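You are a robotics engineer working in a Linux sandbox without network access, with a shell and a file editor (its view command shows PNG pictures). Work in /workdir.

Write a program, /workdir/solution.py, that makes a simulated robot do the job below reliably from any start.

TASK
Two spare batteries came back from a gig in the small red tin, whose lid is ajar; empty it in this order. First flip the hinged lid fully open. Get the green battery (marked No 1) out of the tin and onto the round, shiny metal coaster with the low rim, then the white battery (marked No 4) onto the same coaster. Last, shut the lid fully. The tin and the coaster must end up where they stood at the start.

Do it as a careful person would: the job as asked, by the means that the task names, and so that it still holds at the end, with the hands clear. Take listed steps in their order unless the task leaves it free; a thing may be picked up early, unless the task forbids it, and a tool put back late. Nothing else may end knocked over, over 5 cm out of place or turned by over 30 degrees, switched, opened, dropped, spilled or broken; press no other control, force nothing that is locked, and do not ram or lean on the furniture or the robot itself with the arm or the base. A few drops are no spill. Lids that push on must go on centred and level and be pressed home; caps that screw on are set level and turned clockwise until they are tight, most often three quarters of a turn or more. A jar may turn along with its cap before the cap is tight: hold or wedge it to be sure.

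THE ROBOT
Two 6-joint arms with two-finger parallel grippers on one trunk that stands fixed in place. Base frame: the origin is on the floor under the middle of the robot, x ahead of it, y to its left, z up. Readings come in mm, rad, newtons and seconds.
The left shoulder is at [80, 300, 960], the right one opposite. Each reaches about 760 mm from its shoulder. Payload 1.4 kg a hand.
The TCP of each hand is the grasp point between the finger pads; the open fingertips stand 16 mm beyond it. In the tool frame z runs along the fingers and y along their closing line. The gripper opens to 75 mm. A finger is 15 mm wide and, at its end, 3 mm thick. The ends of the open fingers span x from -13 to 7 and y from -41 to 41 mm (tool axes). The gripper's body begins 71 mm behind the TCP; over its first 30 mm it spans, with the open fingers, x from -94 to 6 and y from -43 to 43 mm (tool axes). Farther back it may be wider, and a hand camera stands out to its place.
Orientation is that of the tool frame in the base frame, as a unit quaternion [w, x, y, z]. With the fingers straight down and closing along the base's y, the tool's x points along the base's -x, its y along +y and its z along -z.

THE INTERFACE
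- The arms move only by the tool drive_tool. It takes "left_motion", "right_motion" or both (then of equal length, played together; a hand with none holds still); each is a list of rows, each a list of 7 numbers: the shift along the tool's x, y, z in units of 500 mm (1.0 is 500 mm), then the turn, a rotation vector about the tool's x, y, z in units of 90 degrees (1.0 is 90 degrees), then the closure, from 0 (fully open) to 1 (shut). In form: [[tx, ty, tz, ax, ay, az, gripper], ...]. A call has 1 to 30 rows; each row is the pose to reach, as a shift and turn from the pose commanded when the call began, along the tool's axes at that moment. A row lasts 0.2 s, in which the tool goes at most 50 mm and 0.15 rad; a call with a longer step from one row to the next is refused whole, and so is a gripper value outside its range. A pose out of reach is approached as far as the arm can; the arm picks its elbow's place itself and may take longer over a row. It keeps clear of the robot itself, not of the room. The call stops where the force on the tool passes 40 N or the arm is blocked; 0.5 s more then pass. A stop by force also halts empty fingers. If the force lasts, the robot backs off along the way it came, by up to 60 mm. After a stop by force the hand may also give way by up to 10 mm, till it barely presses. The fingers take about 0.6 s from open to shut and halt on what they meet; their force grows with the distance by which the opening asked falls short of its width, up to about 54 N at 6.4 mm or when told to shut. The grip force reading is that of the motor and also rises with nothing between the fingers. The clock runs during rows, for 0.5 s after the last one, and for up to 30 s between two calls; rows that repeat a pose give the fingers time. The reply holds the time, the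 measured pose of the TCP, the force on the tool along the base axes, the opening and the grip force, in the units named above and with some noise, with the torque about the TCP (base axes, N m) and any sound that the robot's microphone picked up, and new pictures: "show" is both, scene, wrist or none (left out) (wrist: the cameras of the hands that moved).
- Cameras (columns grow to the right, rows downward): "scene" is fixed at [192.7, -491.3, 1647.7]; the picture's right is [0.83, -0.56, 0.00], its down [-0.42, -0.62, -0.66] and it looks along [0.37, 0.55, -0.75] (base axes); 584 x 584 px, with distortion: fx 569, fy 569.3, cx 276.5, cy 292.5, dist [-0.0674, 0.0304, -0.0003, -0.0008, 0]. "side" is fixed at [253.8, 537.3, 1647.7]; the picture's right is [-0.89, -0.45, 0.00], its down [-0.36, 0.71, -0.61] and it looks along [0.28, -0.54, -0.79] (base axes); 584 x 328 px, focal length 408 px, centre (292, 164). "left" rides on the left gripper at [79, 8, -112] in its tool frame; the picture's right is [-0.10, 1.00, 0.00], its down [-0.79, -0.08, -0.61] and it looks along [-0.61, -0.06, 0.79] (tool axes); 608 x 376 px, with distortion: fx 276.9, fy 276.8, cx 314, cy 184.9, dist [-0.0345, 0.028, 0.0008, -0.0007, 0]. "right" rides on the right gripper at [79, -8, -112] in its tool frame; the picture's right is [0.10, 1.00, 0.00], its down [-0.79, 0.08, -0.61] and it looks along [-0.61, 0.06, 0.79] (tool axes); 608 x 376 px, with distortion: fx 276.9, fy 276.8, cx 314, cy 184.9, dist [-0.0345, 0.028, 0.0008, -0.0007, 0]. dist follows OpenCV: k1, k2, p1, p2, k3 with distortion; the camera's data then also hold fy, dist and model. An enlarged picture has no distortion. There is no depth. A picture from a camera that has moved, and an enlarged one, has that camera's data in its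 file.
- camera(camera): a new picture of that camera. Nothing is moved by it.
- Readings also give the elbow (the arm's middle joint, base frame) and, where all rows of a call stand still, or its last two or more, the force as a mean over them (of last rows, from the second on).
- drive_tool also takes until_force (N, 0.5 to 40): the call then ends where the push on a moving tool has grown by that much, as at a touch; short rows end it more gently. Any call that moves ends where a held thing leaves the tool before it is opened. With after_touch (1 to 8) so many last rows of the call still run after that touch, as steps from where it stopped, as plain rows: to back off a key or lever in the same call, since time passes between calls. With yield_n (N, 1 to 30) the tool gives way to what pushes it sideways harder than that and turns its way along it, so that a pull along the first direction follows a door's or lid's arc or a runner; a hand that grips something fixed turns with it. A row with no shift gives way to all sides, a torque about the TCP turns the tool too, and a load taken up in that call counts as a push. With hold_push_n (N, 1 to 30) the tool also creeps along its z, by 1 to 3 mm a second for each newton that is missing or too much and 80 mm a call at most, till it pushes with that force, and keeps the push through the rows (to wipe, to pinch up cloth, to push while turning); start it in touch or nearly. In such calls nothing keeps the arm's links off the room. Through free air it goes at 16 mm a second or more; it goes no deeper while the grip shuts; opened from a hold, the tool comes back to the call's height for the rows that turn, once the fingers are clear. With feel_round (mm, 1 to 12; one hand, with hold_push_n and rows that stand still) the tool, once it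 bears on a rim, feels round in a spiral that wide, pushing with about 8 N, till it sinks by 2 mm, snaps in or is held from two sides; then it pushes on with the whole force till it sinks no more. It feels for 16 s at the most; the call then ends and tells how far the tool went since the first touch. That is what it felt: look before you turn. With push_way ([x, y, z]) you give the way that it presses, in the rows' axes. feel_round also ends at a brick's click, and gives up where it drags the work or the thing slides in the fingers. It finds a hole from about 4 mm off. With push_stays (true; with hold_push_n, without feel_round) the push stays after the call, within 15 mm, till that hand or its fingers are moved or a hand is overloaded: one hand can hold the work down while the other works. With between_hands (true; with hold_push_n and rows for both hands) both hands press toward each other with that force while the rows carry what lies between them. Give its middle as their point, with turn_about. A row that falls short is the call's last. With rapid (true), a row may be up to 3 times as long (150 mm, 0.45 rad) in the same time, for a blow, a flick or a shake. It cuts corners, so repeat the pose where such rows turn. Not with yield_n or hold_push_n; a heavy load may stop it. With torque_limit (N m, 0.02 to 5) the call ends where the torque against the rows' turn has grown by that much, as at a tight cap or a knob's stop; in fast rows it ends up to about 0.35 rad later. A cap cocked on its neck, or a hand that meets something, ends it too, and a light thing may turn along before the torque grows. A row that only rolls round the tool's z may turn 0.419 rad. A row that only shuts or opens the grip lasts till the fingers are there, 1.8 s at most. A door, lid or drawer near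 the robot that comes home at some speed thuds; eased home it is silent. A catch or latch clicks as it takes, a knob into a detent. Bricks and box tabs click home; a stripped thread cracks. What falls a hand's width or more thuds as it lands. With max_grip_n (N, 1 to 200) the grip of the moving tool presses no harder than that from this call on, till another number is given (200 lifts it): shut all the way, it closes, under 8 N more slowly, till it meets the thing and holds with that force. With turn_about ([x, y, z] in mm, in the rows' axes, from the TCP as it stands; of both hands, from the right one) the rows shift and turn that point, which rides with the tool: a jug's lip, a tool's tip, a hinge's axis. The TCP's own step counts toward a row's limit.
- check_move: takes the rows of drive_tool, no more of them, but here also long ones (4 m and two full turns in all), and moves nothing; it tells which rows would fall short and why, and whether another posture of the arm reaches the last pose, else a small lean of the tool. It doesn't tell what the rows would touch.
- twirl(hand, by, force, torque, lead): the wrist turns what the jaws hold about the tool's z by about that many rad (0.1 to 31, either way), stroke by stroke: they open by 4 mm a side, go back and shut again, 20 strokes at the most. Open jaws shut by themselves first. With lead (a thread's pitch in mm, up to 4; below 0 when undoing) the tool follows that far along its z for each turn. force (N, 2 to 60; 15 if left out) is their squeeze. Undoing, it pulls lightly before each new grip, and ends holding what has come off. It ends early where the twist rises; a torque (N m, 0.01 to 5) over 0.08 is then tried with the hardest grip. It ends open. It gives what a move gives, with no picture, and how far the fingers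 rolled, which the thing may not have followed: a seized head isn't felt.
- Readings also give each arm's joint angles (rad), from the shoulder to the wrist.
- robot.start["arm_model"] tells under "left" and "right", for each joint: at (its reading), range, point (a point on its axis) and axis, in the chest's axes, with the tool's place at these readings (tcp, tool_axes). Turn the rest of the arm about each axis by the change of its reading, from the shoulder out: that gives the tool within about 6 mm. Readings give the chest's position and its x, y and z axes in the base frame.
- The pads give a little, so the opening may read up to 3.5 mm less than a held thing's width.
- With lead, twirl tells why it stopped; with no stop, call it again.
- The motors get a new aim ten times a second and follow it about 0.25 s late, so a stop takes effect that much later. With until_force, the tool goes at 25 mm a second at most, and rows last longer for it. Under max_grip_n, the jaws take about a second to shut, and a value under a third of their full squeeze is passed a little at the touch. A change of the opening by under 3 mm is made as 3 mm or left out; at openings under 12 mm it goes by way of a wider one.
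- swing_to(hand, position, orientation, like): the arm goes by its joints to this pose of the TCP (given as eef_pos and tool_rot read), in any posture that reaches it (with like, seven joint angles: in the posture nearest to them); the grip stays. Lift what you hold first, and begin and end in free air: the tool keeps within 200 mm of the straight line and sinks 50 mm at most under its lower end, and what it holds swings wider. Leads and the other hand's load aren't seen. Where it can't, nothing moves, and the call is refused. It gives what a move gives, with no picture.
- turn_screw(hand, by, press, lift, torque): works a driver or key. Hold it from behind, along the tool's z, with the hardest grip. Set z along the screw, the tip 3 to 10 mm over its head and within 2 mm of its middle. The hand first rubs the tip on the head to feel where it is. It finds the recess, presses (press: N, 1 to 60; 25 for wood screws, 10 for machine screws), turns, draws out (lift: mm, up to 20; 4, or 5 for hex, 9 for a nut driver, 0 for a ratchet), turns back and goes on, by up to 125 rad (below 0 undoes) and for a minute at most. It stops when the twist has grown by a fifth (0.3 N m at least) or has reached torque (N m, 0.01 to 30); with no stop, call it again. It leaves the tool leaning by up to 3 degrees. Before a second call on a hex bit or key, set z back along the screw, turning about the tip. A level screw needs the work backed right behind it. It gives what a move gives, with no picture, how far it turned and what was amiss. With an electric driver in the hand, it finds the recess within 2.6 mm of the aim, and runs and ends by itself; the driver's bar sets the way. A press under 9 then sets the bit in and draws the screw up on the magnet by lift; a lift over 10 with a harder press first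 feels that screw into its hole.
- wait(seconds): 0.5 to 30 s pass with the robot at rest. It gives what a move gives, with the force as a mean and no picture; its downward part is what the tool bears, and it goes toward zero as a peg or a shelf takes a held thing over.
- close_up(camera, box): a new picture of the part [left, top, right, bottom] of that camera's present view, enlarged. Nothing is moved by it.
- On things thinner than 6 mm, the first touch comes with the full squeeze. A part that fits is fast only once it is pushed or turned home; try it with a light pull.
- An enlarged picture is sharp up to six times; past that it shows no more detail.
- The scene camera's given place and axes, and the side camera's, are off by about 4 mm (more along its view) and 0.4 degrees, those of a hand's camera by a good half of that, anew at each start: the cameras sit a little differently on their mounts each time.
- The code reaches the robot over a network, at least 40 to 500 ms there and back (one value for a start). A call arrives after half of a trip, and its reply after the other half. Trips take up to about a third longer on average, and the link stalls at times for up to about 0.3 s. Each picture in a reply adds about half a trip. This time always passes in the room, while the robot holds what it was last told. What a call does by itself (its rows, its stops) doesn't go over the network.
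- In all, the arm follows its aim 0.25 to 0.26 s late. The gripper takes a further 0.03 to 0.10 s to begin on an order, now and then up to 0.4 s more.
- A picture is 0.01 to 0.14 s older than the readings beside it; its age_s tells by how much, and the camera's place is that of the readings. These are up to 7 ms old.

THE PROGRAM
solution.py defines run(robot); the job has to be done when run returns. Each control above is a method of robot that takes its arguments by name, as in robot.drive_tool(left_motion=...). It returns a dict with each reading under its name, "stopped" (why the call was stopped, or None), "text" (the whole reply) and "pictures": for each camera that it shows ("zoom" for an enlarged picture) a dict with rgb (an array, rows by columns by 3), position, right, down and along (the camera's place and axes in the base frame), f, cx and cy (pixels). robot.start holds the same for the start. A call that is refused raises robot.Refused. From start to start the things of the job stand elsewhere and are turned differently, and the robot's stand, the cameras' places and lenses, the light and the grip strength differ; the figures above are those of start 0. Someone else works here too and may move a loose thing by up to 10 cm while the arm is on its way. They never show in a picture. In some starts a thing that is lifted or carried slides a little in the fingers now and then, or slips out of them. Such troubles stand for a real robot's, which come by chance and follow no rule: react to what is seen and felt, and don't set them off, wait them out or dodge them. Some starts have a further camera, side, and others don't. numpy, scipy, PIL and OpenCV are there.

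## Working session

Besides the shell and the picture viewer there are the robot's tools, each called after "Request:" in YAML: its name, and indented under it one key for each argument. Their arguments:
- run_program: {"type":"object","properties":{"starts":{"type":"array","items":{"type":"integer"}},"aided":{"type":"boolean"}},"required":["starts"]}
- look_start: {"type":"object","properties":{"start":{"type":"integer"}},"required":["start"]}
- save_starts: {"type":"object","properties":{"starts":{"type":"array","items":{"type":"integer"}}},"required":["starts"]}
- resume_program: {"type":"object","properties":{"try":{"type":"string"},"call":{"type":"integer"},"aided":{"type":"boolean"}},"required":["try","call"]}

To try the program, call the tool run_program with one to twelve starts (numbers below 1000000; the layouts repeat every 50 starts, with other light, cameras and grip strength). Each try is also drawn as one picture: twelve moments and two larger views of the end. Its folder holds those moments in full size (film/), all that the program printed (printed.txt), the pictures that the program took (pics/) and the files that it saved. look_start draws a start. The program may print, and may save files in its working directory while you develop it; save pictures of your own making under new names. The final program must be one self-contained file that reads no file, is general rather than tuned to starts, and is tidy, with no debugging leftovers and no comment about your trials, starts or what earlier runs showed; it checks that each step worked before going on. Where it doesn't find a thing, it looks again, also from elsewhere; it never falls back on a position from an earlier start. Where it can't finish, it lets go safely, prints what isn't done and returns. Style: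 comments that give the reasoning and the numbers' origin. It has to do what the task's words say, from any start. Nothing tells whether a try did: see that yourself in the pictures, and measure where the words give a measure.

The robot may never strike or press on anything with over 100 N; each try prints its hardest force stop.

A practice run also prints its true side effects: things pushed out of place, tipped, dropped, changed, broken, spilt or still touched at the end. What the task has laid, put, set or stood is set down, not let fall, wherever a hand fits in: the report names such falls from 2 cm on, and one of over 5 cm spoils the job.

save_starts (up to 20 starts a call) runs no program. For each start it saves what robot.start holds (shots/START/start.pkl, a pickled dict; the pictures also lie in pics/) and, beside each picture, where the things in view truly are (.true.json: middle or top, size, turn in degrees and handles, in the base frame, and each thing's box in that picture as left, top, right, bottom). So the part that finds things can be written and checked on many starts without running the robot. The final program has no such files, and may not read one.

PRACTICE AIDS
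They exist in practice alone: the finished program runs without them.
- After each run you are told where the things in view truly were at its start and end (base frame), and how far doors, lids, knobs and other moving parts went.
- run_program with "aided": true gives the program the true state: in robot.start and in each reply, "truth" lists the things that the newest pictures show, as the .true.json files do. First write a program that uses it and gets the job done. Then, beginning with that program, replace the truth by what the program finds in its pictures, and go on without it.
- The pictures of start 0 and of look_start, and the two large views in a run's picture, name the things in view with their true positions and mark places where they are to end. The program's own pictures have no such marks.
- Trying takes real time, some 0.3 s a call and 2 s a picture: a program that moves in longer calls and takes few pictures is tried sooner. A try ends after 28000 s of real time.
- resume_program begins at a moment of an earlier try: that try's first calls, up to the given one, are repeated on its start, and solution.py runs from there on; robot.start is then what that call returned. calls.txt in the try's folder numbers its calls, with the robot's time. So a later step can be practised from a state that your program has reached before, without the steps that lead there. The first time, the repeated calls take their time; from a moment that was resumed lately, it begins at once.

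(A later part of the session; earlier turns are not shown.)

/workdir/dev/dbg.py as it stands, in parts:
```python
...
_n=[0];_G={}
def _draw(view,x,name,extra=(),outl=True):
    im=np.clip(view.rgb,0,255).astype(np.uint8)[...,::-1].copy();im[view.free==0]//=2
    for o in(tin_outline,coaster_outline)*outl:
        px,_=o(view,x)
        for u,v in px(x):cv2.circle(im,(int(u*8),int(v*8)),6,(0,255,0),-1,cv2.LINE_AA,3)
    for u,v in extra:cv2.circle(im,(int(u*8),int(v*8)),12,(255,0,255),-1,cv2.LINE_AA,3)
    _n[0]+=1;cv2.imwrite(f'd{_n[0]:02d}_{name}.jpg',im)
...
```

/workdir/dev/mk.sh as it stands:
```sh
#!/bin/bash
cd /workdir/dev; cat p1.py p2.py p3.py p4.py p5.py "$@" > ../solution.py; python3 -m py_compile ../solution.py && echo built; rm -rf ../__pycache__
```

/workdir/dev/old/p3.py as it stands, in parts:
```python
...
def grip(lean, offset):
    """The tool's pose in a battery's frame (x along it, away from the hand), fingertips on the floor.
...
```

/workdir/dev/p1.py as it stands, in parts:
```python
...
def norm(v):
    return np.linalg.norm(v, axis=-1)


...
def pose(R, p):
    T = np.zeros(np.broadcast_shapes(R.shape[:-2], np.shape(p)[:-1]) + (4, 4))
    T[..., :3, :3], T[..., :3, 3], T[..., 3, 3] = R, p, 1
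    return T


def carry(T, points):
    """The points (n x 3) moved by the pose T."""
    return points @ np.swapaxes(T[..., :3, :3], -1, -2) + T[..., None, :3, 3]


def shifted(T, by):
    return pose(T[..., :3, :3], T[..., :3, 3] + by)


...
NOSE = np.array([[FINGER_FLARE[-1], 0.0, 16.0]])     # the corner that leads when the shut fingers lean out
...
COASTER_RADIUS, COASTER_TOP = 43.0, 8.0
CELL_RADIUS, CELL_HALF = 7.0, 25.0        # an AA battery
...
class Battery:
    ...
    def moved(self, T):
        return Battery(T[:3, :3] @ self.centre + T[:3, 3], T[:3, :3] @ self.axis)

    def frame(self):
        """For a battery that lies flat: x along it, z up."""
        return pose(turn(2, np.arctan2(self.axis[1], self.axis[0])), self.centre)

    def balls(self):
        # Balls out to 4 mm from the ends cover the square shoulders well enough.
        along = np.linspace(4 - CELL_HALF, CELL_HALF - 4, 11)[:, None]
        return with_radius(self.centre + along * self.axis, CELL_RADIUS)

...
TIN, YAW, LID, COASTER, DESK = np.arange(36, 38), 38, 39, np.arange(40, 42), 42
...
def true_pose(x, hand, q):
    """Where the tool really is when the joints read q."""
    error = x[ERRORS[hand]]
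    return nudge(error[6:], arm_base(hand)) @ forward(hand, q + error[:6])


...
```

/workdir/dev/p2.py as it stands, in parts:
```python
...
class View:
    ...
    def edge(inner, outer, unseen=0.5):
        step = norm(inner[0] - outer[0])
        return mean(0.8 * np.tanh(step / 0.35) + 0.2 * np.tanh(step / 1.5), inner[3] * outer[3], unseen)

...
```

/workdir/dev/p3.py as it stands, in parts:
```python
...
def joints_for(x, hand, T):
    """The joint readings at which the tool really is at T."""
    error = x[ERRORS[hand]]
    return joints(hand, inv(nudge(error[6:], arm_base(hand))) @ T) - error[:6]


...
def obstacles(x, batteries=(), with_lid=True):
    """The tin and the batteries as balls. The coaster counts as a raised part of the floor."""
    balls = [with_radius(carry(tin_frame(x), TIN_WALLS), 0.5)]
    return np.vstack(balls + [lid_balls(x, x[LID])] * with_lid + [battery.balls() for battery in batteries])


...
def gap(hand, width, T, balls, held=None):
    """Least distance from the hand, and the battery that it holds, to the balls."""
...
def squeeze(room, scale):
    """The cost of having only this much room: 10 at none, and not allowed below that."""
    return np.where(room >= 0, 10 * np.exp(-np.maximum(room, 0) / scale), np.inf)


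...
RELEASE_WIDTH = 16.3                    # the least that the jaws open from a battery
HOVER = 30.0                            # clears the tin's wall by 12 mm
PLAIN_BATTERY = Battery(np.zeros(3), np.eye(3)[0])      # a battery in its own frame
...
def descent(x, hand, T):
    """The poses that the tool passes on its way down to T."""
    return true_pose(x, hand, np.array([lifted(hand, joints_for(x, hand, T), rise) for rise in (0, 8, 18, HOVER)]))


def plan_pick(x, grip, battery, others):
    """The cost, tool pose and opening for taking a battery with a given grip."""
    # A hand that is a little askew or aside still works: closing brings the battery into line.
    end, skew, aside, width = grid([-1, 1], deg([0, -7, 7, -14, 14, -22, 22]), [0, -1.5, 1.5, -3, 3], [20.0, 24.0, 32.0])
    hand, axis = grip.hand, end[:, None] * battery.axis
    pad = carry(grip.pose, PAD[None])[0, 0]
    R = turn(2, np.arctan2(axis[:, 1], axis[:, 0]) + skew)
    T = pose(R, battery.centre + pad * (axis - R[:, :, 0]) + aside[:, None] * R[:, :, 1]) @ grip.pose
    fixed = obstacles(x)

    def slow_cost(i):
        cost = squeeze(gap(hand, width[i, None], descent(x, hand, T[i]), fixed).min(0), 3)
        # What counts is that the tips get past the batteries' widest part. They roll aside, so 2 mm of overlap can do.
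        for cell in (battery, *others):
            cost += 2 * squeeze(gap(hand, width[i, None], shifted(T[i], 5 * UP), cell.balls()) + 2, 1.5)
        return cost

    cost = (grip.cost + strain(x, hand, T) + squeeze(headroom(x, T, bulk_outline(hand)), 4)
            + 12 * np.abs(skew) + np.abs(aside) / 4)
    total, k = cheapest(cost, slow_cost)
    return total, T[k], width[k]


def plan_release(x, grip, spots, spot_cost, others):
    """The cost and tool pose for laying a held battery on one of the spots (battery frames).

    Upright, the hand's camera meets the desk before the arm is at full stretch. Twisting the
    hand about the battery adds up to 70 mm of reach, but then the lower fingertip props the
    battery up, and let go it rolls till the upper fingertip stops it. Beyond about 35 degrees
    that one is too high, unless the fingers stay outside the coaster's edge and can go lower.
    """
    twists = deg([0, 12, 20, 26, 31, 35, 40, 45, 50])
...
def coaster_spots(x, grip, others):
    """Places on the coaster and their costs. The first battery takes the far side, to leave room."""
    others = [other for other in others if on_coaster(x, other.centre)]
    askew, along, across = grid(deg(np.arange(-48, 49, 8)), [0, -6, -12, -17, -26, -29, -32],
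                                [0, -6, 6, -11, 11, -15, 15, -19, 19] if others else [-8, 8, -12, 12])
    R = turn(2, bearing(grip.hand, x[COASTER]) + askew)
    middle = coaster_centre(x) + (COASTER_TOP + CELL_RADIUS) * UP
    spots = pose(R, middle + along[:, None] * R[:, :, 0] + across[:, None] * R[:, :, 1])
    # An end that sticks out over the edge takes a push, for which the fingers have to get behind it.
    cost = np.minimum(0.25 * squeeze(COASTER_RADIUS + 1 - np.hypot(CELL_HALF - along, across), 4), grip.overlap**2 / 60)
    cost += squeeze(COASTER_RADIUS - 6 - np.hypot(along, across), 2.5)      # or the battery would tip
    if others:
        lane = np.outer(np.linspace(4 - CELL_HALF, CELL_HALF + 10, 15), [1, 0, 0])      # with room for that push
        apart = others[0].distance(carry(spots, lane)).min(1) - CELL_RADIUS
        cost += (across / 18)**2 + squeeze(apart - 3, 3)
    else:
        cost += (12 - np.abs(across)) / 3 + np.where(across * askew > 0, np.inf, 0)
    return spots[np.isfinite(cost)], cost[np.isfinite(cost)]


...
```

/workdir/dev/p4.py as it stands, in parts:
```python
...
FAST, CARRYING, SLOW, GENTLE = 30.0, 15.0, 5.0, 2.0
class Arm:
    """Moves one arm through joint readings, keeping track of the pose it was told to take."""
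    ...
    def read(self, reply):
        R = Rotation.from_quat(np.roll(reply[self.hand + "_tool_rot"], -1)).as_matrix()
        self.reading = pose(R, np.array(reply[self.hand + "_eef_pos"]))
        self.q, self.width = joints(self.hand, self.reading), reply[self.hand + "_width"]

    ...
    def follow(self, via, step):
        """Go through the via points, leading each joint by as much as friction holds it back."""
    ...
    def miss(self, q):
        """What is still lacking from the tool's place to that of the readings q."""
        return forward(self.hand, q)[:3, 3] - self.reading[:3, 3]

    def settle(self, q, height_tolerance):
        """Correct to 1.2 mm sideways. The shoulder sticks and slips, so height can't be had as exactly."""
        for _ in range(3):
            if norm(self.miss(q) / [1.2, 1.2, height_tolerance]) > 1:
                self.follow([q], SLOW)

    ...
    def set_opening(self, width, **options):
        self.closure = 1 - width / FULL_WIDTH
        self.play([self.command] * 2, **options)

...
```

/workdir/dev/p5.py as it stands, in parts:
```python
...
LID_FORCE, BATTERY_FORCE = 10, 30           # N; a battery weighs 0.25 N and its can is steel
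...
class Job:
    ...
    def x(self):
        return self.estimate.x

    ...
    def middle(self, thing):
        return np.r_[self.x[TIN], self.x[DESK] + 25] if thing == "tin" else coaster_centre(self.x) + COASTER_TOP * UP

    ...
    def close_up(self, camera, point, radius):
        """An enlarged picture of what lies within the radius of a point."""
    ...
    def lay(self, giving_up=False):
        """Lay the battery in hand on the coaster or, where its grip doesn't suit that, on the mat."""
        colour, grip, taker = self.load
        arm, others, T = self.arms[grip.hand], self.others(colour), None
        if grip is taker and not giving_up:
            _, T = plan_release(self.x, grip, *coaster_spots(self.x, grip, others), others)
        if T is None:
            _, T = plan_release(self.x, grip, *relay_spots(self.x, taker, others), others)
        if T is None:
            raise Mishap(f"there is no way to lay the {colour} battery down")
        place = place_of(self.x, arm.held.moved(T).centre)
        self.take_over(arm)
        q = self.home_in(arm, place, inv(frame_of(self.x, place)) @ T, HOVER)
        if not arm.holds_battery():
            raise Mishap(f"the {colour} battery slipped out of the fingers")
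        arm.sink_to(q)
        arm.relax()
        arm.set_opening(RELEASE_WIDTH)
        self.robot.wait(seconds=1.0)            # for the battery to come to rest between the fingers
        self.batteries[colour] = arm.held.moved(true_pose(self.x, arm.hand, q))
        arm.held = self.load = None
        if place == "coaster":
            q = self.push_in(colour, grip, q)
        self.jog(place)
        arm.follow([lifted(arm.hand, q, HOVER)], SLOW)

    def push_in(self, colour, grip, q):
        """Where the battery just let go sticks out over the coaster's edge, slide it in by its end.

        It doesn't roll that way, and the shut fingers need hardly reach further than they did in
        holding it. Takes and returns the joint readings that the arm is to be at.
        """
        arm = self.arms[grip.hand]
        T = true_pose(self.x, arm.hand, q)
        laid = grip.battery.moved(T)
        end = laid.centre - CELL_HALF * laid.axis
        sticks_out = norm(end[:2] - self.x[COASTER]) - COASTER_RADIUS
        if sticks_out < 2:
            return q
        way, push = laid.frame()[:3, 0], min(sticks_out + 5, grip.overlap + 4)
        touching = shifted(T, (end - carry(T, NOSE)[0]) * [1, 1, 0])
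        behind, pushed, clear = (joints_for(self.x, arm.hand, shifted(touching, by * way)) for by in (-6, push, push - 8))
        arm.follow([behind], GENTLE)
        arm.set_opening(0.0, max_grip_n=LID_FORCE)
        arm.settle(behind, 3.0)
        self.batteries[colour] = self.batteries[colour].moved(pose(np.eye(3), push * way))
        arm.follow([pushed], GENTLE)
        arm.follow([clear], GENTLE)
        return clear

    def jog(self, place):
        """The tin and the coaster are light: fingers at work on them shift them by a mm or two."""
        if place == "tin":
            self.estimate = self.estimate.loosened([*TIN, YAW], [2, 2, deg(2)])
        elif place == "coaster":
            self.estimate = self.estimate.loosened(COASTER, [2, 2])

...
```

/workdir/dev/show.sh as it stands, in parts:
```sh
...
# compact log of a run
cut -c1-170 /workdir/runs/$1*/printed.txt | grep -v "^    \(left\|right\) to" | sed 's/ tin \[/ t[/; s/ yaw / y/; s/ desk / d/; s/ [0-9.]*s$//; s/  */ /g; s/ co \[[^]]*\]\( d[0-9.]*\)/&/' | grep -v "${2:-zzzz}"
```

```bash
cd /workdir/dev; mkdir -p old/v3; cp p?.py old/v3/; python3 - <<'EOF'
import re
s=open('p5.py').read()
a=s.index('    def push_in(');b=s.index('    def jog(')
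s=s[:a]+'''    def push_in(self, colour, grip, q):
        """Slide the battery just let go in over the coaster's edge, by its end.

        It doesn't roll that way, and the shut fingers need hardly reach further than they did in
        holding it. Takes and returns the joint readings that the arm is to be at.
        """
        arm = self.arms[grip.hand]
        T = true_pose(self.x, arm.hand, q)
        laid = grip.battery.moved(T).frame()
        way, push = laid[:3, 0], min(overhang(self.x, laid) + 5, grip.overlap + 4)
        end = np.r_[(laid[:3, 3] - CELL_HALF * way)[:2], self.middle("coaster")[2] + CELL_RADIUS]
        # No higher than the end's middle, or the fingers may ride up on it and tip the battery.
        touching = shifted(T, np.minimum(end - carry(T, NOSE)[0], [np.inf, np.inf, 0]))
        behind, pushed, clear = (joints_for(self.x, arm.hand, shifted(touching, by * way)) for by in (-6, push, push - 8))
        arm.set_opening(BACKING_WIDTH)
        arm.follow([joints_for(self.x, arm.hand, shifted(T, -(grip.overlap + 7) * way))], GENTLE)
        arm.set_opening(0.0, max_grip_n=LID_FORCE)
        arm.settle(behind, 3.0)
        self.batteries[colour] = self.batteries[colour].moved(pose(np.eye(3), push * way))
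        arm.follow([pushed], GENTLE)
        arm.follow([clear], GENTLE)
        return clear

'''+s[b:]
s=s.replace('''        self.batteries[colour] = arm.held.moved(true_pose(self.x, arm.hand, q))
        arm.held = self.load = None
        if place == "coaster":
            q = self.push_in(colour, grip, q)
''','''        T = true_pose(self.x, arm.hand, q)
        self.batteries[colour] = arm.held.moved(T)
        arm.held = self.load = None
        if place == "coaster" and overhang(self.x, grip.battery.moved(T).frame()) > SLIGHT_OVERHANG:
            q = self.push_in(colour, grip, q)
''')
open('p5.py','w').write(s)
s=open('p3.py').read()
s=s.replace('''HOVER = 30.0 ''','''BACKING_WIDTH = 27.0                    # the hand strays by up to 5 mm as it backs off along a battery
SLIGHT_OVERHANG = 2.0                   # an end that sticks out no more than this is left so
HOVER = 30.0 ''')
s=s.replace('''def plan_release(''','''def overhang(x, frames):
    """How far the near end of a battery with this frame sticks out over the coaster's edge."""
    return norm(frames[..., :2, 3] - CELL_HALF * frames[..., :2, 0] - x[COASTER]) - COASTER_RADIUS


def plan_release(''')
s=s.replace('''    fixed = obstacles(x)

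    def slow_cost(i):
        cost = squeeze(gap(hand, RELEASE_WIDTH, descent(x, hand, T[i]), fixed, grip.battery).min(0), 3)
        for other in others:
            cost += squeeze(gap(hand, RELEASE_WIDTH, T[i], other.balls()), 2)
''','''    widest = np.where(overhang(x, spots[k]) > SLIGHT_OVERHANG, BACKING_WIDTH, RELEASE_WIDTH)
    fixed = obstacles(x)

    def slow_cost(i):
        cost = squeeze(gap(hand, RELEASE_WIDTH, descent(x, hand, T[i]), fixed, grip.battery).min(0), 3)
        for other in others:
            cost += squeeze(gap(hand, widest[i, None], T[i], other.balls()), 2)
''')
s=s.replace('''    cost = np.minimum(0.25 * squeeze(COASTER_RADIUS + 1 - np.hypot(CELL_HALF - along, across), 4), grip.overlap**2 / 60)
''','''    cost = np.minimum(0.25 * squeeze(1 - overhang(x, spots), 4), grip.overlap**2 / 60)
''')
open('p3.py','w').write(s)
EOF
cat > film.py <<'EOF'
def _tell(arm,tag):
    j=_G.get('job')
    if j and arm.raised:
        T=true_pose(j.x,arm.hand,arm.q);p=T[:3,3]
        if p[2]<(968 if arm.held else 995) and norm(p[:2]-j.x[COASTER])<90:
            v=j.close_up(arm.hand,np.r_[(p[:2]+j.x[COASTER])/2,945],70);_draw(v,j.x,'mv_'+arm.hand,(),False)
            tr=_G.get('truth') or []
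            co=[k for k in tr if 'coaster' in k['name']]
            if co:
                c=np.array(co[0]['centre'])
                print(f'  [{_n[0]}] TRUE {tag}',' '.join(f"{np.array(k['centre'])-c*[1,1,0]} R{norm(np.array(k['centre'])[:2]-c[:2]):.0f} y{k['yaw']+90:.0f}" for k in tr if 'battery' in k['name'] and norm(np.array(k['centre'])-c)<80),'coaster',c[:2])
_fo2=Arm.follow
def _follow2(self,via,step):
    try:_fo2(self,via,step)
    finally:
        if step<=GENTLE or self.held or self.miss(via[-1])[2]>-99 and via[-1][1]<_G.get('q1',-9)-0.02:_tell(self,'move')
        _G['q1']=via[-1][1]
Arm.follow=_follow2
_so2=Arm.set_opening
def _seto2(self,width,**o):
    _so2(self,width,**o)
    if width>0:_tell(self,'open')
Arm.set_opening=_seto2
EOF
timeout 550 python3 t_carry.py 0 1 2 3 10 21 35 44 48 49 13 41 | sed 's/ [0-9.]*s / /; s/ [0-9.]*s$//'; ./mk.sh dbg.py film.py
```

```text
0 [734 -16] | l43/-8 p8 →r50/21 p5 r6.7 tw -31 sl 0 fall 0.0 R 31>20 || l43/0 p3 →r43/21 p3 r8.8 tw -35 sl -3 fall 0.7 R 30>19
1 [777 -55] | l43/0 p8 →r50/21 p5 r10.8 tw -40 sl -3 fall 1.6 R 32>20 || l43/0 p3 →r50/21 p5 r9.5 tw -40 sl -0 fall 0.0 R 30>20
2 [760  -3] | l43/-8 p8 →r50/21 p5 r11.3 tw -40 sl -3 fall 1.6 R 32>20 || l43/0 p3 →r50/21 p5 r10.0 tw -45 sl 0 fall 0.0 R 30>20
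3 [745 -70] | l50/-8 p11 →r50/21 p5 r6.1 tw -26 sl 0 fall 0.0 R 31>20 || r50/-8 p8 →r43/21 p3 r9.1 tw -26 sl -6 fall 1.3 R 30>19
10 [ 775 -147] | r50/-8 p13 →r50/21 p5 r6.7 tw -31 sl 0 fall 0.0 R 31>20 || r50/-8 p8 →r43/21 p3 r8.8 tw -35 sl -3 fall 0.7 R 30>19
21 [ 780 -126] | r50/-8 p13 →r50/21 p5 r7.6 tw -35 sl 0 fall 0.0 R 31>20 || r50/-8 p8 →r43/21 p3 r9.7 tw -40 sl -3 fall 0.7 R 30>19
35 [764  -7] | l43/0 p8 →r50/21 p5 r11.8 tw -45 sl 0 fall 0.0 R 33>21 || l43/0 p3 →r50/21 p5 r10.7 tw -40 sl -0 fall 0.0 R 32>23
44 [734 -53] | l35/0 p6 →r43/21 p3 r7.8 tw -26 sl -6 fall 0.9 R 32>20 || l35/0 p2 →r43/21 p3 r7.6 tw -35 sl -0 fall 0.0 R 30>20
48 [767   9] | l43/-8 p8 →r50/21 p5 r13.7 tw -45 sl -3 fall 0.7 R 33>21 || l43/0 p3 →r50/21 p5 r11.7 tw -45 sl 0 fall 0.0 R 32>23
49 [733 -85] | l50/-8 p11 →r43/21 p3 r6.6 tw -31 sl -0 fall 0.0 R 31>20 || r50/-8 p8 r9.1 tw -26 sl -3 fall 3.7 R 22
13 [703  39] | l35/0 p6 →l50/21 p5 r4.3 tw -12 sl -0 fall 0.1 R 29>18 || l35/0 p2 →l50/21 p5 r7.3 tw 0 sl 0 fall 0.0 R 30>20
41 [680  24] | l35/0 p6 →l50/15 p4 r1.5 tw 0 sl 0 fall 0.0 R 17 || l43/0 p3 r8.3 tw -20 sl -6 fall 3.4 R 19
built
```

Request:
run_program:
  starts: [101,135,148,110]
  aided: true

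```text
start 101: the program ran to its end; ended at 412 s after 221 calls; force stops 0; side effects: none; picture: runs/025_start101/film.png
truly, at the start (base frame, mm): pick tin lid middle [621.0, 101.0, 971.0], turned to 29.6 degrees (shut 0.0, open 115.0); rechargeable battery middle [608.0, 110.0, 942.0], turned -90.0 degrees; metal coaster middle [777.0, -55.0, 937.0], turned -169.0 degrees; rechargeable battery middle [633.0, 90.0, 942.0], turned -90.0 degrees; clear key middle [620.0, 369.0, 946.0], slid to -0.0 (shut 0.0, open 2.0); keypad full stop key middle [620.0, 388.0, 946.0], slid to -0.0 (shut 0.0, open 2.0); keypad zero key middle [620.0, 416.0, 946.0], slid to -0.0 (shut 0.0, open 2.0); keypad enter key middle [640.0, 369.0, 947.0], slid to -0.0 (shut 0.0, open 2.0); keypad three key middle [640.0, 388.0, 947.0], slid to -0.0 (shut 0.0, open 2.0); keypad two key middle [640.0, 406.0, 947.0], slid to -0.0 (shut 0.0, open 2.0); right arrow key middle [620.0, 449.0, 946.0], slid to -0.0 (shut 0.0, open 2.0); keypad one key middle [640.0, 425.0, 947.0], slid to -0.0 (shut 0.0, open 2.0); keypad equals key middle [661.0, 369.0, 948.0], slid to -0.0 (shut 0.0, open 2.0); down arrow key middle [620.0, 468.0, 946.0], slid to -0.0 (shut 0.0, open 2.0); keypad six key middle [661.0, 388.0, 948.0], slid to -0.0 (shut 0.0, open 2.0); mouse pad middle [685.0, -301.0, 934.0], turned -90.0 degrees
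truly, at the end (base frame, mm): pick tin lid middle [617.0, 97.0, 954.0], turned to -0.0 degrees (shut 0.0, open 115.0); rechargeable battery middle [776.0, -73.0, 948.0], turned -39.0 degrees; metal coaster middle [777.0, -55.0, 937.0], turned -169.0 degrees; rechargeable battery middle [761.0, -55.0, 948.0], turned -42.0 degrees; clear key middle [620.0, 369.0, 946.0], slid to -0.0 (shut 0.0, open 2.0); keypad full stop key middle [620.0, 388.0, 946.0], slid to -0.0 (shut 0.0, open 2.0); keypad enter key middle [640.0, 369.0, 947.0], slid to -0.0 (shut 0.0, open 2.0); keypad zero key middle [620.0, 416.0, 946.0], slid to -0.0 (shut 0.0, open 2.0); keypad three key middle [640.0, 388.0, 947.0], slid to -0.0 (shut 0.0, open 2.0); keypad two key middle [640.0, 406.0, 947.0], slid to -0.0 (shut 0.0, open 2.0); right arrow key middle [620.0, 449.0, 946.0], slid to -0.0 (shut 0.0, open 2.0); keypad equals key middle [661.0, 369.0, 948.0], slid to -0.0 (shut 0.0, open 2.0); keypad one key middle [640.0, 425.0, 947.0], slid to -0.0 (shut 0.0, open 2.0); keypad six key middle [661.0, 388.0, 948.0], slid to -0.0 (shut 0.0, open 2.0); down arrow key middle [620.0, 468.0, 946.0], slid to -0.0 (shut 0.0, open 2.0); keypad five key middle [661.0, 406.0, 948.0], slid to -0.0 (shut 0.0, open 2.0)
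truly, parts that move: pick tin lid turns from 0 (shut) to 115 (open) degrees: 29.6 at the start, -0 to 114.1 on the way, -0 at the end; clear key slides from 0 (shut) to 2 (open) mm: -0 at the start, -0 to -0 on the way, -0 at the end; keypad full stop key slides from 0 (shut) to 2 (open) mm: -0 at the start, -0 to -0 on the way, -0 at the end; keypad zero key slides from 0 (shut) to 2 (open) mm: -0 at the start, -0 to -0 on the way, -0 at the end; keypad enter key slides from 0 (shut) to 2 (open) mm: -0 at the start, -0 to -0 on the way, -0 at the end; keypad three key slides from 0 (shut) to 2 (open) mm: -0 at the start, -0 to -0 on the way, -0 at the end; keypad two key slides from 0 (shut) to 2 (open) mm: -0 at the start, -0 to -0 on the way, -0 at the end; right arrow key slides from 0 (shut) to 2 (open) mm: -0 at the start, -0 to -0 on the way, -0 at the end
coaster [769.9 -57.  947.8] yaw 46 true [761. -55. 948.] 0.3s
Done: lay the white battery on the coaster
    right to [ 427.5 -297.2 1060. ] miss [ 0.7 -1.8 -1. ] w 75.1 t 354.6 F [2.7, 0.0, 1.7]
    left to [ 562.6  102.2 1031.7] miss [ 1.3 -1.8  2.1] w 75.1 t 359.8 F [-4.3, 3.9, -2.4]
  [86] fit tin left q 0.97 s 1.2 tin [629.4  98.8] yaw -40.2 lid 113.6 co [785.8 -57.8] desk 933.0 0.1s
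    open 0.0 -> 0.4 t 365.9
    left to [ 620.7  204.  1011.9] miss [-0.4 -0.3 -1.8] w 0.4 t 373.7 F [-9.7, -1.5, -2.1]
  [87] fit tin left q 0.98 s 1.9 tin [629.   98.9] yaw -40.2 lid 113.7 co [785.7 -57.8] desk 932.9 0.1s
    left to [ 621.1  205.8 1009.2] miss [1.1 0.8 1.4] w 0.4 t 375.3 F [-0.4, 0.3, 1.1]
    left to [ 621.1  205.8 1009.2] miss [0.6 0.4 1.5] w 0.4 t 376.7 F [-5.3, -0.1, -2.2]
    left to [649.2 173.3 983.5] miss [ 1.2 -1.6  1.2] w 0.4 t 380.6 F [-6.2, 0.9, -0.4]
    left to [649.2 173.3 983.5] miss [ 1.3 -1.5  1.2] w 0.4 t 382.0 F [-3.2, 0.6, -0.4]
    left to [649.2 173.3 983.5] miss [ 1.1 -0.8  1.2] w 0.4 t 383.3 F [-5.5, -0.6, -0.4]
    left to [649.2 173.3 983.5] miss [-0.9 -1.7  0.4] w 0.4 t 384.7 F [2.3, 0.2, 0.1]
    left to [600.1 115.6 965.6] miss [ 0.1 -0.9 -1.1] w 0.4 t 391.5 F [4.6, -0.1, 0.6]
TEXT heard: thud
    left to [598.5 113.8 952.1] miss [-0.  -0.9 -3.1] w 0.4 t 394.2 F [-4.5, 0.7, -0.2]
    left to [570.3 147.1 984.6] miss [-0.5 -0.1  0.4] w 0.4 t 398.6 F [4.5, -0.4, 0.4]
    left to [ 574.8  145.4 1027.5] miss [-0.2 -1.2  1. ] w 74.7 t 402.2 F [-5.7, 1.3, -2.7]
  [88] fit tin left q 1.00 s 1.2 tin [627.1  96.5] yaw -39.5 lid -0.5 co [785.6 -57.8] desk 932.9 0.1s
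Done: shut the lid
    left to [ 628.9   51.9 1038.9] miss [-3.3  0.3  0.1] w 74.7 t 404.9 F [-3.6, 1.6, -0.9]
  [89] fit coaster left q 1.00 s 1.0 tin [627.3  96.6] yaw -39.4 lid -0.5 co [785.4 -57.6] desk 932.9 0.1s
  [90] green 0.60 coaster [786.4 -76.6 947.9] yaw 53 true [776. -73. 948.] 0.2s
  [91] white 0.79 coaster [769.3 -57.7 947.9] yaw 44 true [761. -55. 948.] 0.4s
    left to [ 628.3   51.7 1039.6] miss [-1.1  0.2  5.1] w 74.7 t 407.4 F [5.8, -0.7, -0.1]
  [92] fit coaster left q 1.00 s 0.5 tin [627.3  96.6] yaw -39.3 lid -0.5 co [785.3 -57.6] desk 932.9 0.1s
  [93] green 0.55 coaster [787.3 -77.2 947.9] yaw 52 true [776. -73. 948.] 0.3s
  [94] white 0.78 coaster [769.4 -57.9 947.9] yaw 44 true [761. -55. 948.] 0.4s
Done: see that both batteries still lie on the coaster
    left to [ 422.6  300.5 1060. ] miss [ 0.5 -1.6 -2.4] w 74.7 t 412.4 F [2.8, -1.2, 2.0]

start 135: the program ran to its end; ended at 419 s after 203 calls; force stops 0; side effects: none; picture: runs/025_start135/film.png
truly, at the start (base frame, mm): pick tin lid middle [621.0, 101.0, 971.0], turned to 29.6 degrees (shut 0.0, open 115.0); rechargeable battery middle [608.0, 110.0, 942.0], turned -90.0 degrees; metal coaster middle [764.0, -7.0, 937.0], turned 118.0 degrees; rechargeable battery middle [633.0, 90.0, 942.0], turned -90.0 degrees; clear key middle [620.0, 369.0, 946.0], slid to -0.0 (shut 0.0, open 2.0); keypad full stop key middle [620.0, 388.0, 946.0], slid to -0.0 (shut 0.0, open 2.0); keypad zero key middle [620.0, 416.0, 946.0], slid to -0.0 (shut 0.0, open 2.0); keypad enter key middle [640.0, 369.0, 947.0], slid to -0.0 (shut 0.0, open 2.0); keypad three key middle [640.0, 388.0, 947.0], slid to -0.0 (shut 0.0, open 2.0); keypad two key middle [640.0, 406.0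, 947.0], slid to -0.0 (shut 0.0, open 2.0); right arrow key middle [620.0, 449.0, 946.0], slid to -0.0 (shut 0.0, open 2.0); keypad equals key middle [661.0, 369.0, 948.0], slid to -0.0 (shut 0.0, open 2.0); keypad one key middle [640.0, 425.0, 947.0], slid to -0.0 (shut 0.0, open 2.0); down arrow key middle [620.0, 468.0, 946.0], slid to -0.0 (shut 0.0, open 2.0); keypad six key middle [661.0, 388.0, 948.0], slid to -0.0 (shut 0.0, open 2.0); mouse pad middle [685.0, -301.0, 934.0], turned -90.0 degrees
truly, at the end (base frame, mm): pick tin lid middle [617.0, 97.0, 954.0], turned to 0.4 degrees (shut 0.0, open 115.0); rechargeable battery middle [768.0, -29.0, 948.0], turned -46.0 degrees; metal coaster middle [766.0, -7.0, 937.0], turned 118.0 degrees; rechargeable battery middle [750.0, -9.0, 948.0], turned -43.0 degrees; clear key middle [620.0, 369.0, 946.0], slid to -0.0 (shut 0.0, open 2.0); keypad full stop key middle [620.0, 388.0, 946.0], slid to -0.0 (shut 0.0, open 2.0); keypad enter key middle [640.0, 369.0, 947.0], slid to -0.0 (shut 0.0, open 2.0); keypad zero key middle [620.0, 416.0, 946.0], slid to -0.0 (shut 0.0, open 2.0); keypad three key middle [640.0, 388.0, 947.0], slid to -0.0 (shut 0.0, open 2.0); keypad two key middle [640.0, 406.0, 947.0], slid to -0.0 (shut 0.0, open 2.0); keypad equals key middle [661.0, 369.0, 948.0], slid to -0.0 (shut 0.0, open 2.0); right arrow key middle [620.0, 449.0, 946.0], slid to -0.0 (shut 0.0, open 2.0); keypad one key middle [640.0, 425.0, 947.0], slid to -0.0 (shut 0.0, open 2.0); keypad six key middle [661.0, 388.0, 948.0], slid to -0.0 (shut 0.0, open 2.0); down arrow key middle [620.0, 468.0, 946.0], slid to -0.0 (shut 0.0, open 2.0); keypad five key middle [661.0, 406.0, 948.0], slid to -0.0 (shut 0.0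, open 2.0)
truly, parts that move: pick tin lid turns from 0 (shut) to 115 (open) degrees: 29.6 at the start, 0.4 to 114.8 on the way, 0.4 at the end; clear key slides from 0 (shut) to 2 (open) mm: -0 at the start, -0 to -0 on the way, -0 at the end; keypad full stop key slides from 0 (shut) to 2 (open) mm: -0 at the start, -0 to -0 on the way, -0 at the end; keypad zero key slides from 0 (shut) to 2 (open) mm: -0 at the start, -0 to -0 on the way, -0 at the end; keypad enter key slides from 0 (shut) to 2 (open) mm: -0 at the start, -0 to -0 on the way, -0 at the end; keypad three key slides from 0 (shut) to 2 (open) mm: -0 at the start, -0 to -0 on the way, -0 at the end; keypad two key slides from 0 (shut) to 2 (open) mm: -0 at the start, -0 to -0 on the way, -0 at the end; right arrow key slides from 0 (shut) to 2 (open) mm: -0 at the start, -0 to -0 on the way, -0 at the end
76] white 0.76 coaster [747.5 -14.2 948.3] yaw 49 true [750.  -9. 948.] 0.4s
    right to [ 633.5  -29.4 1029.6] miss [ 0.8 -0.   2.6] w 74.9 t 353.8 F [6.0, 3.1, 0.2]
  [77] fit coaster right q 0.82 s 0.3 tin [619.1  96.7] yaw -40.9 lid 114.3 co [762.2 -11.4] desk 933.3 0.1s
  [78] green 0.76 coaster [765.2 -33.  948.3] yaw 42 true [768. -29. 948.] 0.3s
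  [79] white 0.78 coaster [747.6 -13.9 948.3] yaw 47 true [750.  -9. 948.] 0.5s
Done: lay the white battery on the coaster
    right to [ 429.5 -299.7 1060. ] miss [ 0.6 -1.5 -0.2] w 74.9 t 361.3 F [1.4, 0.5, 0.6]
    left to [ 571.9  114.2 1049.9] miss [-0.6 -0.3  0.5] w 74.9 t 367.0 F [-6.0, 3.9, -2.8]
  [80] fit tin left q 0.96 s 2.0 tin [619.4  96.4] yaw -40.6 lid 114.3 co [762.2 -11.4] desk 933.2 0.1s
    open 0.0 -> 0.0 t 373.5
    left to [ 611.8  207.9 1022.7] miss [ 0.8 -0.1  2.2] w 0.0 t 382.0 F [-3.1, -0.7, -2.5]
  [81] fit tin left q 0.97 s 0.7 tin [619.1  96.5] yaw -40.5 lid 114.3 co [762.1 -11.4] desk 933.2 0.1s
    left to [639.2 175.1 996.8] miss [ 0.6 -1.3  0.4] w 0.0 t 386.1 F [-6.3, 0.6, -0.9]
    left to [639.2 175.1 996.8] miss [ 0.1 -0.9  0.4] w 0.0 t 387.6 F [2.2, 0.9, 1.3]
    left to [589.3 115.9 980.1] miss [ 0.8 -1.4  1.5] w 0.0 t 394.7 F [5.3, -0.2, 0.8]
    left to [587.7 114.  966.5] miss [ 1.2 -0.4 -2.6] w 0.0 t 398.0 F [-1.8, 0.8, 0.6]
    left to [558.6 147.3 998. ] miss [-1.  -0.7 -0.4] w 0.0 t 402.6 F [4.1, -0.7, 0.2]
    left to [ 568.4  144.9 1040.4] miss [-1.  -0.6  0.2] w 74.9 t 406.7 F [-1.6, 1.6, 0.5]
  [82] fit tin left q 1.00 s 0.8 tin [618.6  94.7] yaw -40.1 lid 0.2 co [762.1 -11.4] desk 933.2 0.1s
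Done: shut the lid
    left to [ 650.7   25.  1041.1] miss [ 0.1  1.2 -0.2] w 74.9 t 409.8 F [-7.4, 2.7, -2.6]
  [83] fit coaster left q 0.95 s 1.4 tin [617.9  94.4] yaw -40.2 lid 0.2 co [762.6 -11.6] desk 933.2 0.1s
  [84] green 0.71 coaster [765.1 -34.2 948.2] yaw 42 true [768. -29. 948.] 0.3s
  [85] white 0.69 coaster [747.4 -15.1 948.2] yaw 48 true [750.  -9. 948.] 0.5s
    left to [ 652.2   25.  1042.9] miss [ 0.1 -0.4 -0.1] w 74.9 t 412.8 F [-7.1, 2.3, -1.8]
  [86] fit coaster left q 0.95 s 0.7 tin [617.8  94.4] yaw -40.2 lid 0.2 co [762.6 -11.6] desk 933.2 0.1s
  [87] green 0.71 coaster [764.9 -34.2 948.2] yaw 42 true [768. -29. 948.] 0.3s
  [88] white 0.69 coaster [747.4 -14.9 948.2] yaw 48 true [750.  -9. 948.] 0.4s
Done: see that both batteries still lie on the coaster
    left to [ 427.7  300.5 1060. ] miss [ 0.1 -2.  -1.8] w 74.9 t 418.6 F [2.3, -0.9, 1.6]

start 148: the program ran to its end; ended at 473 s after 205 calls; force stops 0; side effects: none; picture: runs/025_start148/film.png
truly, at the start (base frame, mm): pick tin lid middle [621.0, 101.0, 971.0], turned to 29.6 degrees (shut 0.0, open 115.0); rechargeable battery middle [608.0, 110.0, 942.0], turned -90.0 degrees; metal coaster middle [767.0, 9.0, 937.0], turned -101.0 degrees; rechargeable battery middle [633.0, 90.0, 942.0], turned -90.0 degrees; keypad zero key middle [620.0, 416.0, 946.0], slid to -0.0 (shut 0.0, open 2.0); keypad enter key middle [640.0, 369.0, 947.0], slid to -0.0 (shut 0.0, open 2.0); keypad two key middle [640.0, 406.0, 947.0], slid to -0.0 (shut 0.0, open 2.0); keypad six key middle [661.0, 388.0, 948.0], slid to -0.0 (shut 0.0, open 2.0); keypad five key middle [661.0, 406.0, 948.0], slid to -0.0 (shut 0.0, open 2.0); mouse pad middle [685.0, -301.0, 934.0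], turned -90.0 degrees; keypad plus key middle [682.0, 369.0, 950.0], slid to -0.0 (shut 0.0, open 2.0); keypad nine key middle [682.0, 388.0, 950.0], slid to -0.0 (shut 0.0, open 2.0); pick tin middle [620.0, 100.0, 943.0], turned -40.0 degrees; right control key middle [620.0, 516.0, 946.0], slid to -0.0 (shut 0.0, open 2.0); keypad minus key middle [703.0, 369.0, 951.0], slid to -0.0 (shut 0.0, open 2.0); keypad multiply key middle [703.0, 388.0, 951.0], slid to -0.0 (shut 0.0, open 2.0)
truly, at the end (base frame, mm): pick tin lid middle [617.0, 97.0, 954.0], turned to -0.0 degrees (shut 0.0, open 115.0); rechargeable battery middle [765.0, -11.0, 948.0], turned -32.0 degrees; metal coaster middle [767.0, 9.0, 937.0], turned -101.0 degrees; rechargeable battery middle [747.0, 10.0, 948.0], turned -33.0 degrees; clear key middle [620.0, 369.0, 946.0], slid to -0.0 (shut 0.0, open 2.0); keypad enter key middle [640.0, 369.0, 947.0], slid to -0.0 (shut 0.0, open 2.0); keypad zero key middle [620.0, 416.0, 946.0], slid to -0.0 (shut 0.0, open 2.0); keypad three key middle [640.0, 388.0, 947.0], slid to -0.0 (shut 0.0, open 2.0); keypad two key middle [640.0, 406.0, 947.0], slid to -0.0 (shut 0.0, open 2.0); right arrow key middle [620.0, 449.0, 946.0], slid to -0.0 (shut 0.0, open 2.0); keypad equals key middle [661.0, 369.0, 948.0], slid to -0.0 (shut 0.0, open 2.0); keypad six key middle [661.0, 388.0, 948.0], slid to -0.0 (shut 0.0, open 2.0); down arrow key middle [620.0, 468.0, 946.0], slid to -0.0 (shut 0.0, open 2.0); keypad five key middle [661.0, 406.0, 948.0], slid to -0.0 (shut 0.0, open 2.0); keypad plus key middle [682.0, 369.0, 950.0], slid to -0.0 (shut 0.0, open 2.0); mouse pad middle [685.0, -301.0, 934.0], turned -90.0 degrees
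truly, parts that move: pick tin lid turns from 0 (shut) to 115 (open) degrees: 29.6 at the start, -0 to 115 on the way, -0 at the end; keypad zero key slides from 0 (shut) to 2 (open) mm: -0 at the start, -0 to -0 on the way, -0 at the end; keypad enter key slides from 0 (shut) to 2 (open) mm: -0 at the start, -0 to -0 on the way, -0 at the end; keypad two key slides from 0 (shut) to 2 (open) mm: -0 at the start, -0 to -0 on the way, -0 at the end; keypad six key slides from 0 (shut) to 2 (open) mm: -0 at the start, -0 to -0 on the way, -0 at the end; keypad five key slides from 0 (shut) to 2 (open) mm: -0 at the start, -0 to -0 on the way, -0 at the end; keypad plus key slides from 0 (shut) to 2 (open) mm: -0 at the start, -0 to -0 on the way, -0 at the end; keypad nine key slides from 0 (shut) to 2 (open) mm: -0 at the start, -0 to -0 on the way, -0 at the end
 q 1.00 s 0.2 tin [621.2 100.1] yaw -40.1 lid 114.3 co [768.2  10.5] desk 932.2 0.1s
  [74] green 0.55 coaster [765.1  -9.7 947.2] yaw 58 true [765. -11. 948.] 0.2s
  [75] white 0.46 coaster [747.   11.8 947.2] yaw 50 true [747.  10. 948.] 0.5s
Done: lay the white battery on the coaster
    right to [ 427.6 -300.1 1060. ] miss [-1.  -1.8 -1.1] w 75.0 t 406.7 F [3.9, 0.0, 1.9]
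    left to [ 571.2  114.2 1050.3] miss [ 0.2 -0.4 -0.1] w 74.7 t 412.6 F [-5.8, 3.4, -2.9]
  [76] fit tin left q 0.89 s 1.1 tin [621.6 100. ] yaw -40.1 lid 114.4 co [768.2  10.6] desk 932.2 0.1s
    open 0.0 -> 0.0 t 419.6
    left to [ 615.5  204.2 1019.2] miss [2.2 0.1 2.4] w 0.0 t 428.6 F [1.7, 0.4, 1.8]
  [77] fit tin left q 0.97 s 1.3 tin [621.4 100. ] yaw -40.0 lid 114.4 co [768.2  10.5] desk 932.2 0.1s
    left to [ 615.4  205.  1017.3] miss [1.2 0.3 2.5] w 0.0 t 431.0 F [-5.6, -1.7, -2.5]
    left to [ 615.4  205.  1017.3] miss [-0.1 -0.1  3.4] w 0.0 t 432.7 F [-5.7, -1.2, -2.1]
    left to [ 615.4  205.  1017.3] miss [-1.  -0.2  0.4] w 0.0 t 434.6 F [2.1, -0.2, -0.3]
    left to [643.4 171.8 992.3] miss [ 0.9 -0.6  0. ] w 0.0 t 438.7 F [-5.3, 0.3, 0.1]
    left to [593.9 112.8 975.9] miss [ 1.  -1.3  1.5] w 0.0 t 446.5 F [5.8, -0.5, 0.4]
TEXT heard: thud
    left to [592.4 111.  962.3] miss [ 0.5 -1.4 -2.6] w 0.0 t 449.8 F [1.3, 0.8, 0.4]
    left to [563.8 145.5 993.7] miss [-0.8  0.2  1.5] w 0.0 t 454.5 F [4.3, -0.5, 0.4]
    left to [ 571.5  143.5 1036.2] miss [0.4 0.1 3. ] w 75.0 t 459.3 F [-2.8, 0.6, -0.6]
  [78] fit tin left q 1.00 s 1.0 tin [620.7  97.6] yaw -39.8 lid -0.4 co [768.2  10.5] desk 932.1 0.1s
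Done: shut the lid
    left to [ 656.1   38.4 1037.6] miss [2.5 0.2 0.8] w 75.0 t 462.9 F [-7.4, 2.4, -2.7]
  [79] fit coaster left q 0.97 s 1.2 tin [620.5  98. ] yaw -39.8 lid -0.4 co [768.5  10. ] desk 932.1 0.1s
  [80] green 0.70 coaster [765.7 -11.2 947.1] yaw 56 true [765. -11. 948.] 0.3s
  [81] white 0.69 coaster [748.3  10.  947.1] yaw 60 true [747.  10. 948.] 0.5s
    left to [ 656.5   36.8 1039.1] miss [-1.1  0.5 -0.8] w 75.0 t 466.4 F [-0.3, 0.8, 0.5]
  [82] fit coaster left q 0.97 s 0.7 tin [620.5  98. ] yaw -39.7 lid -0.3 co [768.5   9.9] desk 932.1 0.1s
  [83] green 0.71 coaster [766.3 -11.7 947.1] yaw 56 true [765. -11. 948.] 0.3s
  [84] white 0.68 coaster [748.4  10.1 947.1] yaw 58 true [747.  10. 948.] 0.5s
Done: see that both batteries still lie on the coaster
    left to [ 427.7  303.  1060. ] miss [ 0.2 -0.9 -0.3] w 75.0 t 472.9 F [3.4, -1.6, 2.3]

start 110: the program ran to its end; ended at 300 s after 151 calls; force stops 0; side effects: none; picture: runs/025_start110/film.png
truly, at the start (base frame, mm): pick tin lid middle [621.0, 1.0, 971.0], turned to 29.6 degrees (shut 0.0, open 115.0); rechargeable battery middle [608.0, 10.0, 942.0], turned -90.0 degrees; metal coaster middle [775.0, -147.0, 937.0], turned 172.0 degrees; rechargeable battery middle [633.0, -10.0, 942.0], turned -90.0 degrees; keypad full stop key middle [620.0, 288.0, 946.0], slid to -0.0 (shut 0.0, open 2.0); keypad zero key middle [620.0, 316.0, 946.0], slid to -0.0 (shut 0.0, open 2.0); clear key middle [620.0, 269.0, 946.0], slid to -0.0 (shut 0.0, open 2.0); right arrow key middle [620.0, 349.0, 946.0], slid to -0.0 (shut 0.0, open 2.0); down arrow key middle [620.0, 368.0, 946.0], slid to -0.0 (shut 0.0, open 2.0); left arrow key middle [620.0, 386.0, 946.0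], slid to -0.0 (shut 0.0, open 2.0); keypad two key middle [640.0, 306.0, 947.0], slid to -0.0 (shut 0.0, open 2.0); keypad three key middle [640.0, 288.0, 947.0], slid to -0.0 (shut 0.0, open 2.0); keypad one key middle [640.0, 325.0, 947.0], slid to -0.0 (shut 0.0, open 2.0); keypad enter key middle [640.0, 269.0, 947.0], slid to -0.0 (shut 0.0, open 2.0); right control key middle [620.0, 416.0, 946.0], slid to -0.0 (shut 0.0, open 2.0); up arrow key middle [640.0, 368.0, 947.0], slid to -0.0 (shut 0.0, open 2.0)
truly, at the end (base frame, mm): pick tin lid middle [617.0, -4.0, 954.0], turned to -0.0 degrees (shut 0.0, open 115.0); rechargeable battery middle [773.0, -170.0, 948.0], turned -55.0 degrees; metal coaster middle [775.0, -147.0, 937.0], turned 172.0 degrees; rechargeable battery middle [765.0, -156.0, 948.0], turned 129.0 degrees; keypad full stop key middle [620.0, 288.0, 946.0], slid to -0.0 (shut 0.0, open 2.0); keypad zero key middle [620.0, 316.0, 946.0], slid to -0.0 (shut 0.0, open 2.0); clear key middle [620.0, 269.0, 946.0], slid to -0.0 (shut 0.0, open 2.0); right arrow key middle [620.0, 349.0, 946.0], slid to -0.0 (shut 0.0, open 2.0); down arrow key middle [620.0, 368.0, 946.0], slid to -0.0 (shut 0.0, open 2.0); left arrow key middle [620.0, 386.0, 946.0], slid to -0.0 (shut 0.0, open 2.0); keypad two key middle [640.0, 306.0, 947.0], slid to -0.0 (shut 0.0, open 2.0); keypad three key middle [640.0, 288.0, 947.0], slid to -0.0 (shut 0.0, open 2.0); keypad one key middle [640.0, 325.0, 947.0], slid to -0.0 (shut 0.0, open 2.0); keypad enter key middle [640.0, 269.0, 947.0], slid to -0.0 (shut 0.0, open 2.0); up arrow key middle [640.0, 368.0, 947.0], slid to -0.0 (shut 0.0, open 2.0); right control key middle [620.0, 416.0, 946.0], slid to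 -0.0 (shut 0.0, open 2.0)
truly, parts that move: pick tin lid turns from 0 (shut) to 115 (open) degrees: 29.6 at the start, -0 to 114.2 on the way, -0 at the end; keypad full stop key slides from 0 (shut) to 2 (open) mm: -0 at the start, -0 to -0 on the way, -0 at the end; keypad zero key slides from 0 (shut) to 2 (open) mm: -0 at the start, -0 to -0 on the way, -0 at the end; clear key slides from 0 (shut) to 2 (open) mm: -0 at the start, -0 to -0 on the way, -0 at the end; right arrow key slides from 0 (shut) to 2 (open) mm: -0 at the start, -0 to -0 on the way, -0 at the end; down arrow key slides from 0 (shut) to 2 (open) mm: -0 at the start, -0 to -0 on the way, -0 at the end; left arrow key slides from 0 (shut) to 2 (open) mm: -0 at the start, -0 to -0 on the way, -0 at the end; keypad two key slides from 0 (shut) to 2 (open) mm: -0 at the start, -0 to -0 on the way, -0 at the end
e battery on the coaster
    right to [ 338.1 -298.  1060. ] miss [ 1.  -0.2 -1.2] w 75.0 t 236.6 F [2.9, 1.7, 1.9]
    left to [ 428.   300.2 1060. ] miss [1.7 0.3 1.3] w 75.0 t 240.8 F [3.4, -0.2, 0.1]
    left to [ 523.5   31.4 1077. ] miss [-0.3  1.3  0.4] w 75.0 t 247.7 F [-3.9, 4.7, -2.7]
  [60] fit tin left q 1.00 s 1.5 tin [615.    2.5] yaw -38.3 lid 114.0 co [ 768.2 -144.8] desk 934.8 0.1s
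    open 0.0 -> 0.4 t 253.9
    left to [ 615.2  108.2 1032.2] miss [ 1.  -0.4  2.7] w 0.4 t 261.9 F [-7.2, -0.5, -1.3]
  [61] fit tin left q 0.95 s 1.9 tin [614.7   2.1] yaw -39.2 lid 114.1 co [ 768.1 -145. ] desk 935.4 0.1s
    left to [ 617.2  105.6 1027.8] miss [-0.1 -0.1  0.7] w 0.4 t 263.7 F [-14.4, 1.6, -4.2]
  [62] fit tin left q 0.90 s 1.9 tin [614.7   2.1] yaw -39.3 lid 114.1 co [ 768.1 -145. ] desk 935.5 0.1s
    left to [ 616.   102.7 1027.8] miss [ 0.1 -0.2  1.2] w 0.4 t 265.5 F [-9.3, 0.0, -2.3]
  [63] fit tin left q 0.88 s 0.3 tin [614.7   2.1] yaw -39.3 lid 114.1 co [ 768.1 -145. ] desk 935.5 0.1s
    left to [ 637.7   64.7 1002.9] miss [-0.3 -0.7 -0.1] w 0.4 t 269.6 F [-4.6, 0.9, -1.7]
    left to [591.5   8.9 984.3] miss [-0.1 -1.1  3.3] w 0.4 t 276.6 F [7.0, -1.1, 0.4]
TEXT heard: thud
    left to [590.1   7.2 971. ] miss [-1.8 -0.3 -4.4] w 0.4 t 279.0 F [7.7, -0.9, 0.6]
    left to [ 570.3   45.3 1004. ] miss [-0.7  0.7  2.1] w 0.4 t 283.5 F [6.6, -1.8, 0.1]
    left to [ 560.9   28.1 1046.3] miss [-0.4 -0.2  0.6] w 75.0 t 288.2 F [1.0, -0.3, -0.7]
  [64] fit tin left q 1.00 s 1.0 tin [614.9   1.4] yaw -37.6 lid 0.5 co [ 767.9 -144.9] desk 935.6 0.1s
Done: shut the lid
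    left to [ 591.1  -86.8 1063.9] miss [ 1.1 -0.6  2.2] w 75.0 t 291.3 F [-5.2, 4.9, -1.7]
  [65] fit coaster left q 0.96 s 1.9 tin [613.7   0.6] yaw -37.9 lid 0.2 co [ 767.8 -144.6] desk 935.5 0.0s
  [66] green 0.34 coaster [ 767.6 -168.6  950.5] yaw 34 true [ 773. -170.  948.] 0.2s
  [67] white 0.75 coaster [ 758.6 -154.3  950.5] yaw 37 true [ 765. -156.  948.] 0.3s
    left to [ 592.3  -85.4 1066.6] miss [-0.8 -0.2  2.4] w 75.0 t 294.1 F [-3.8, 2.1, -0.1]
  [68] fit coaster left q 0.98 s 1.2 tin [613.4   0.7] yaw -38.0 lid 0.2 co [ 767.8 -144.5] desk 935.5 0.0s
  [69] green 0.34 coaster [ 766.9 -168.2  950.5] yaw 32 true [ 773. -170.  948.] 0.2s
  [70] white 0.72 coaster [ 758.7 -154.3  950.5] yaw 37 true [ 765. -156.  948.] 0.3s
Done: see that both batteries still lie on the coaster
    left to [ 428.   300.2 1060. ] miss [-0.   0.8 -0.8] w 75.0 t 300.0 F [3.9, -0.3, 3.4]
```

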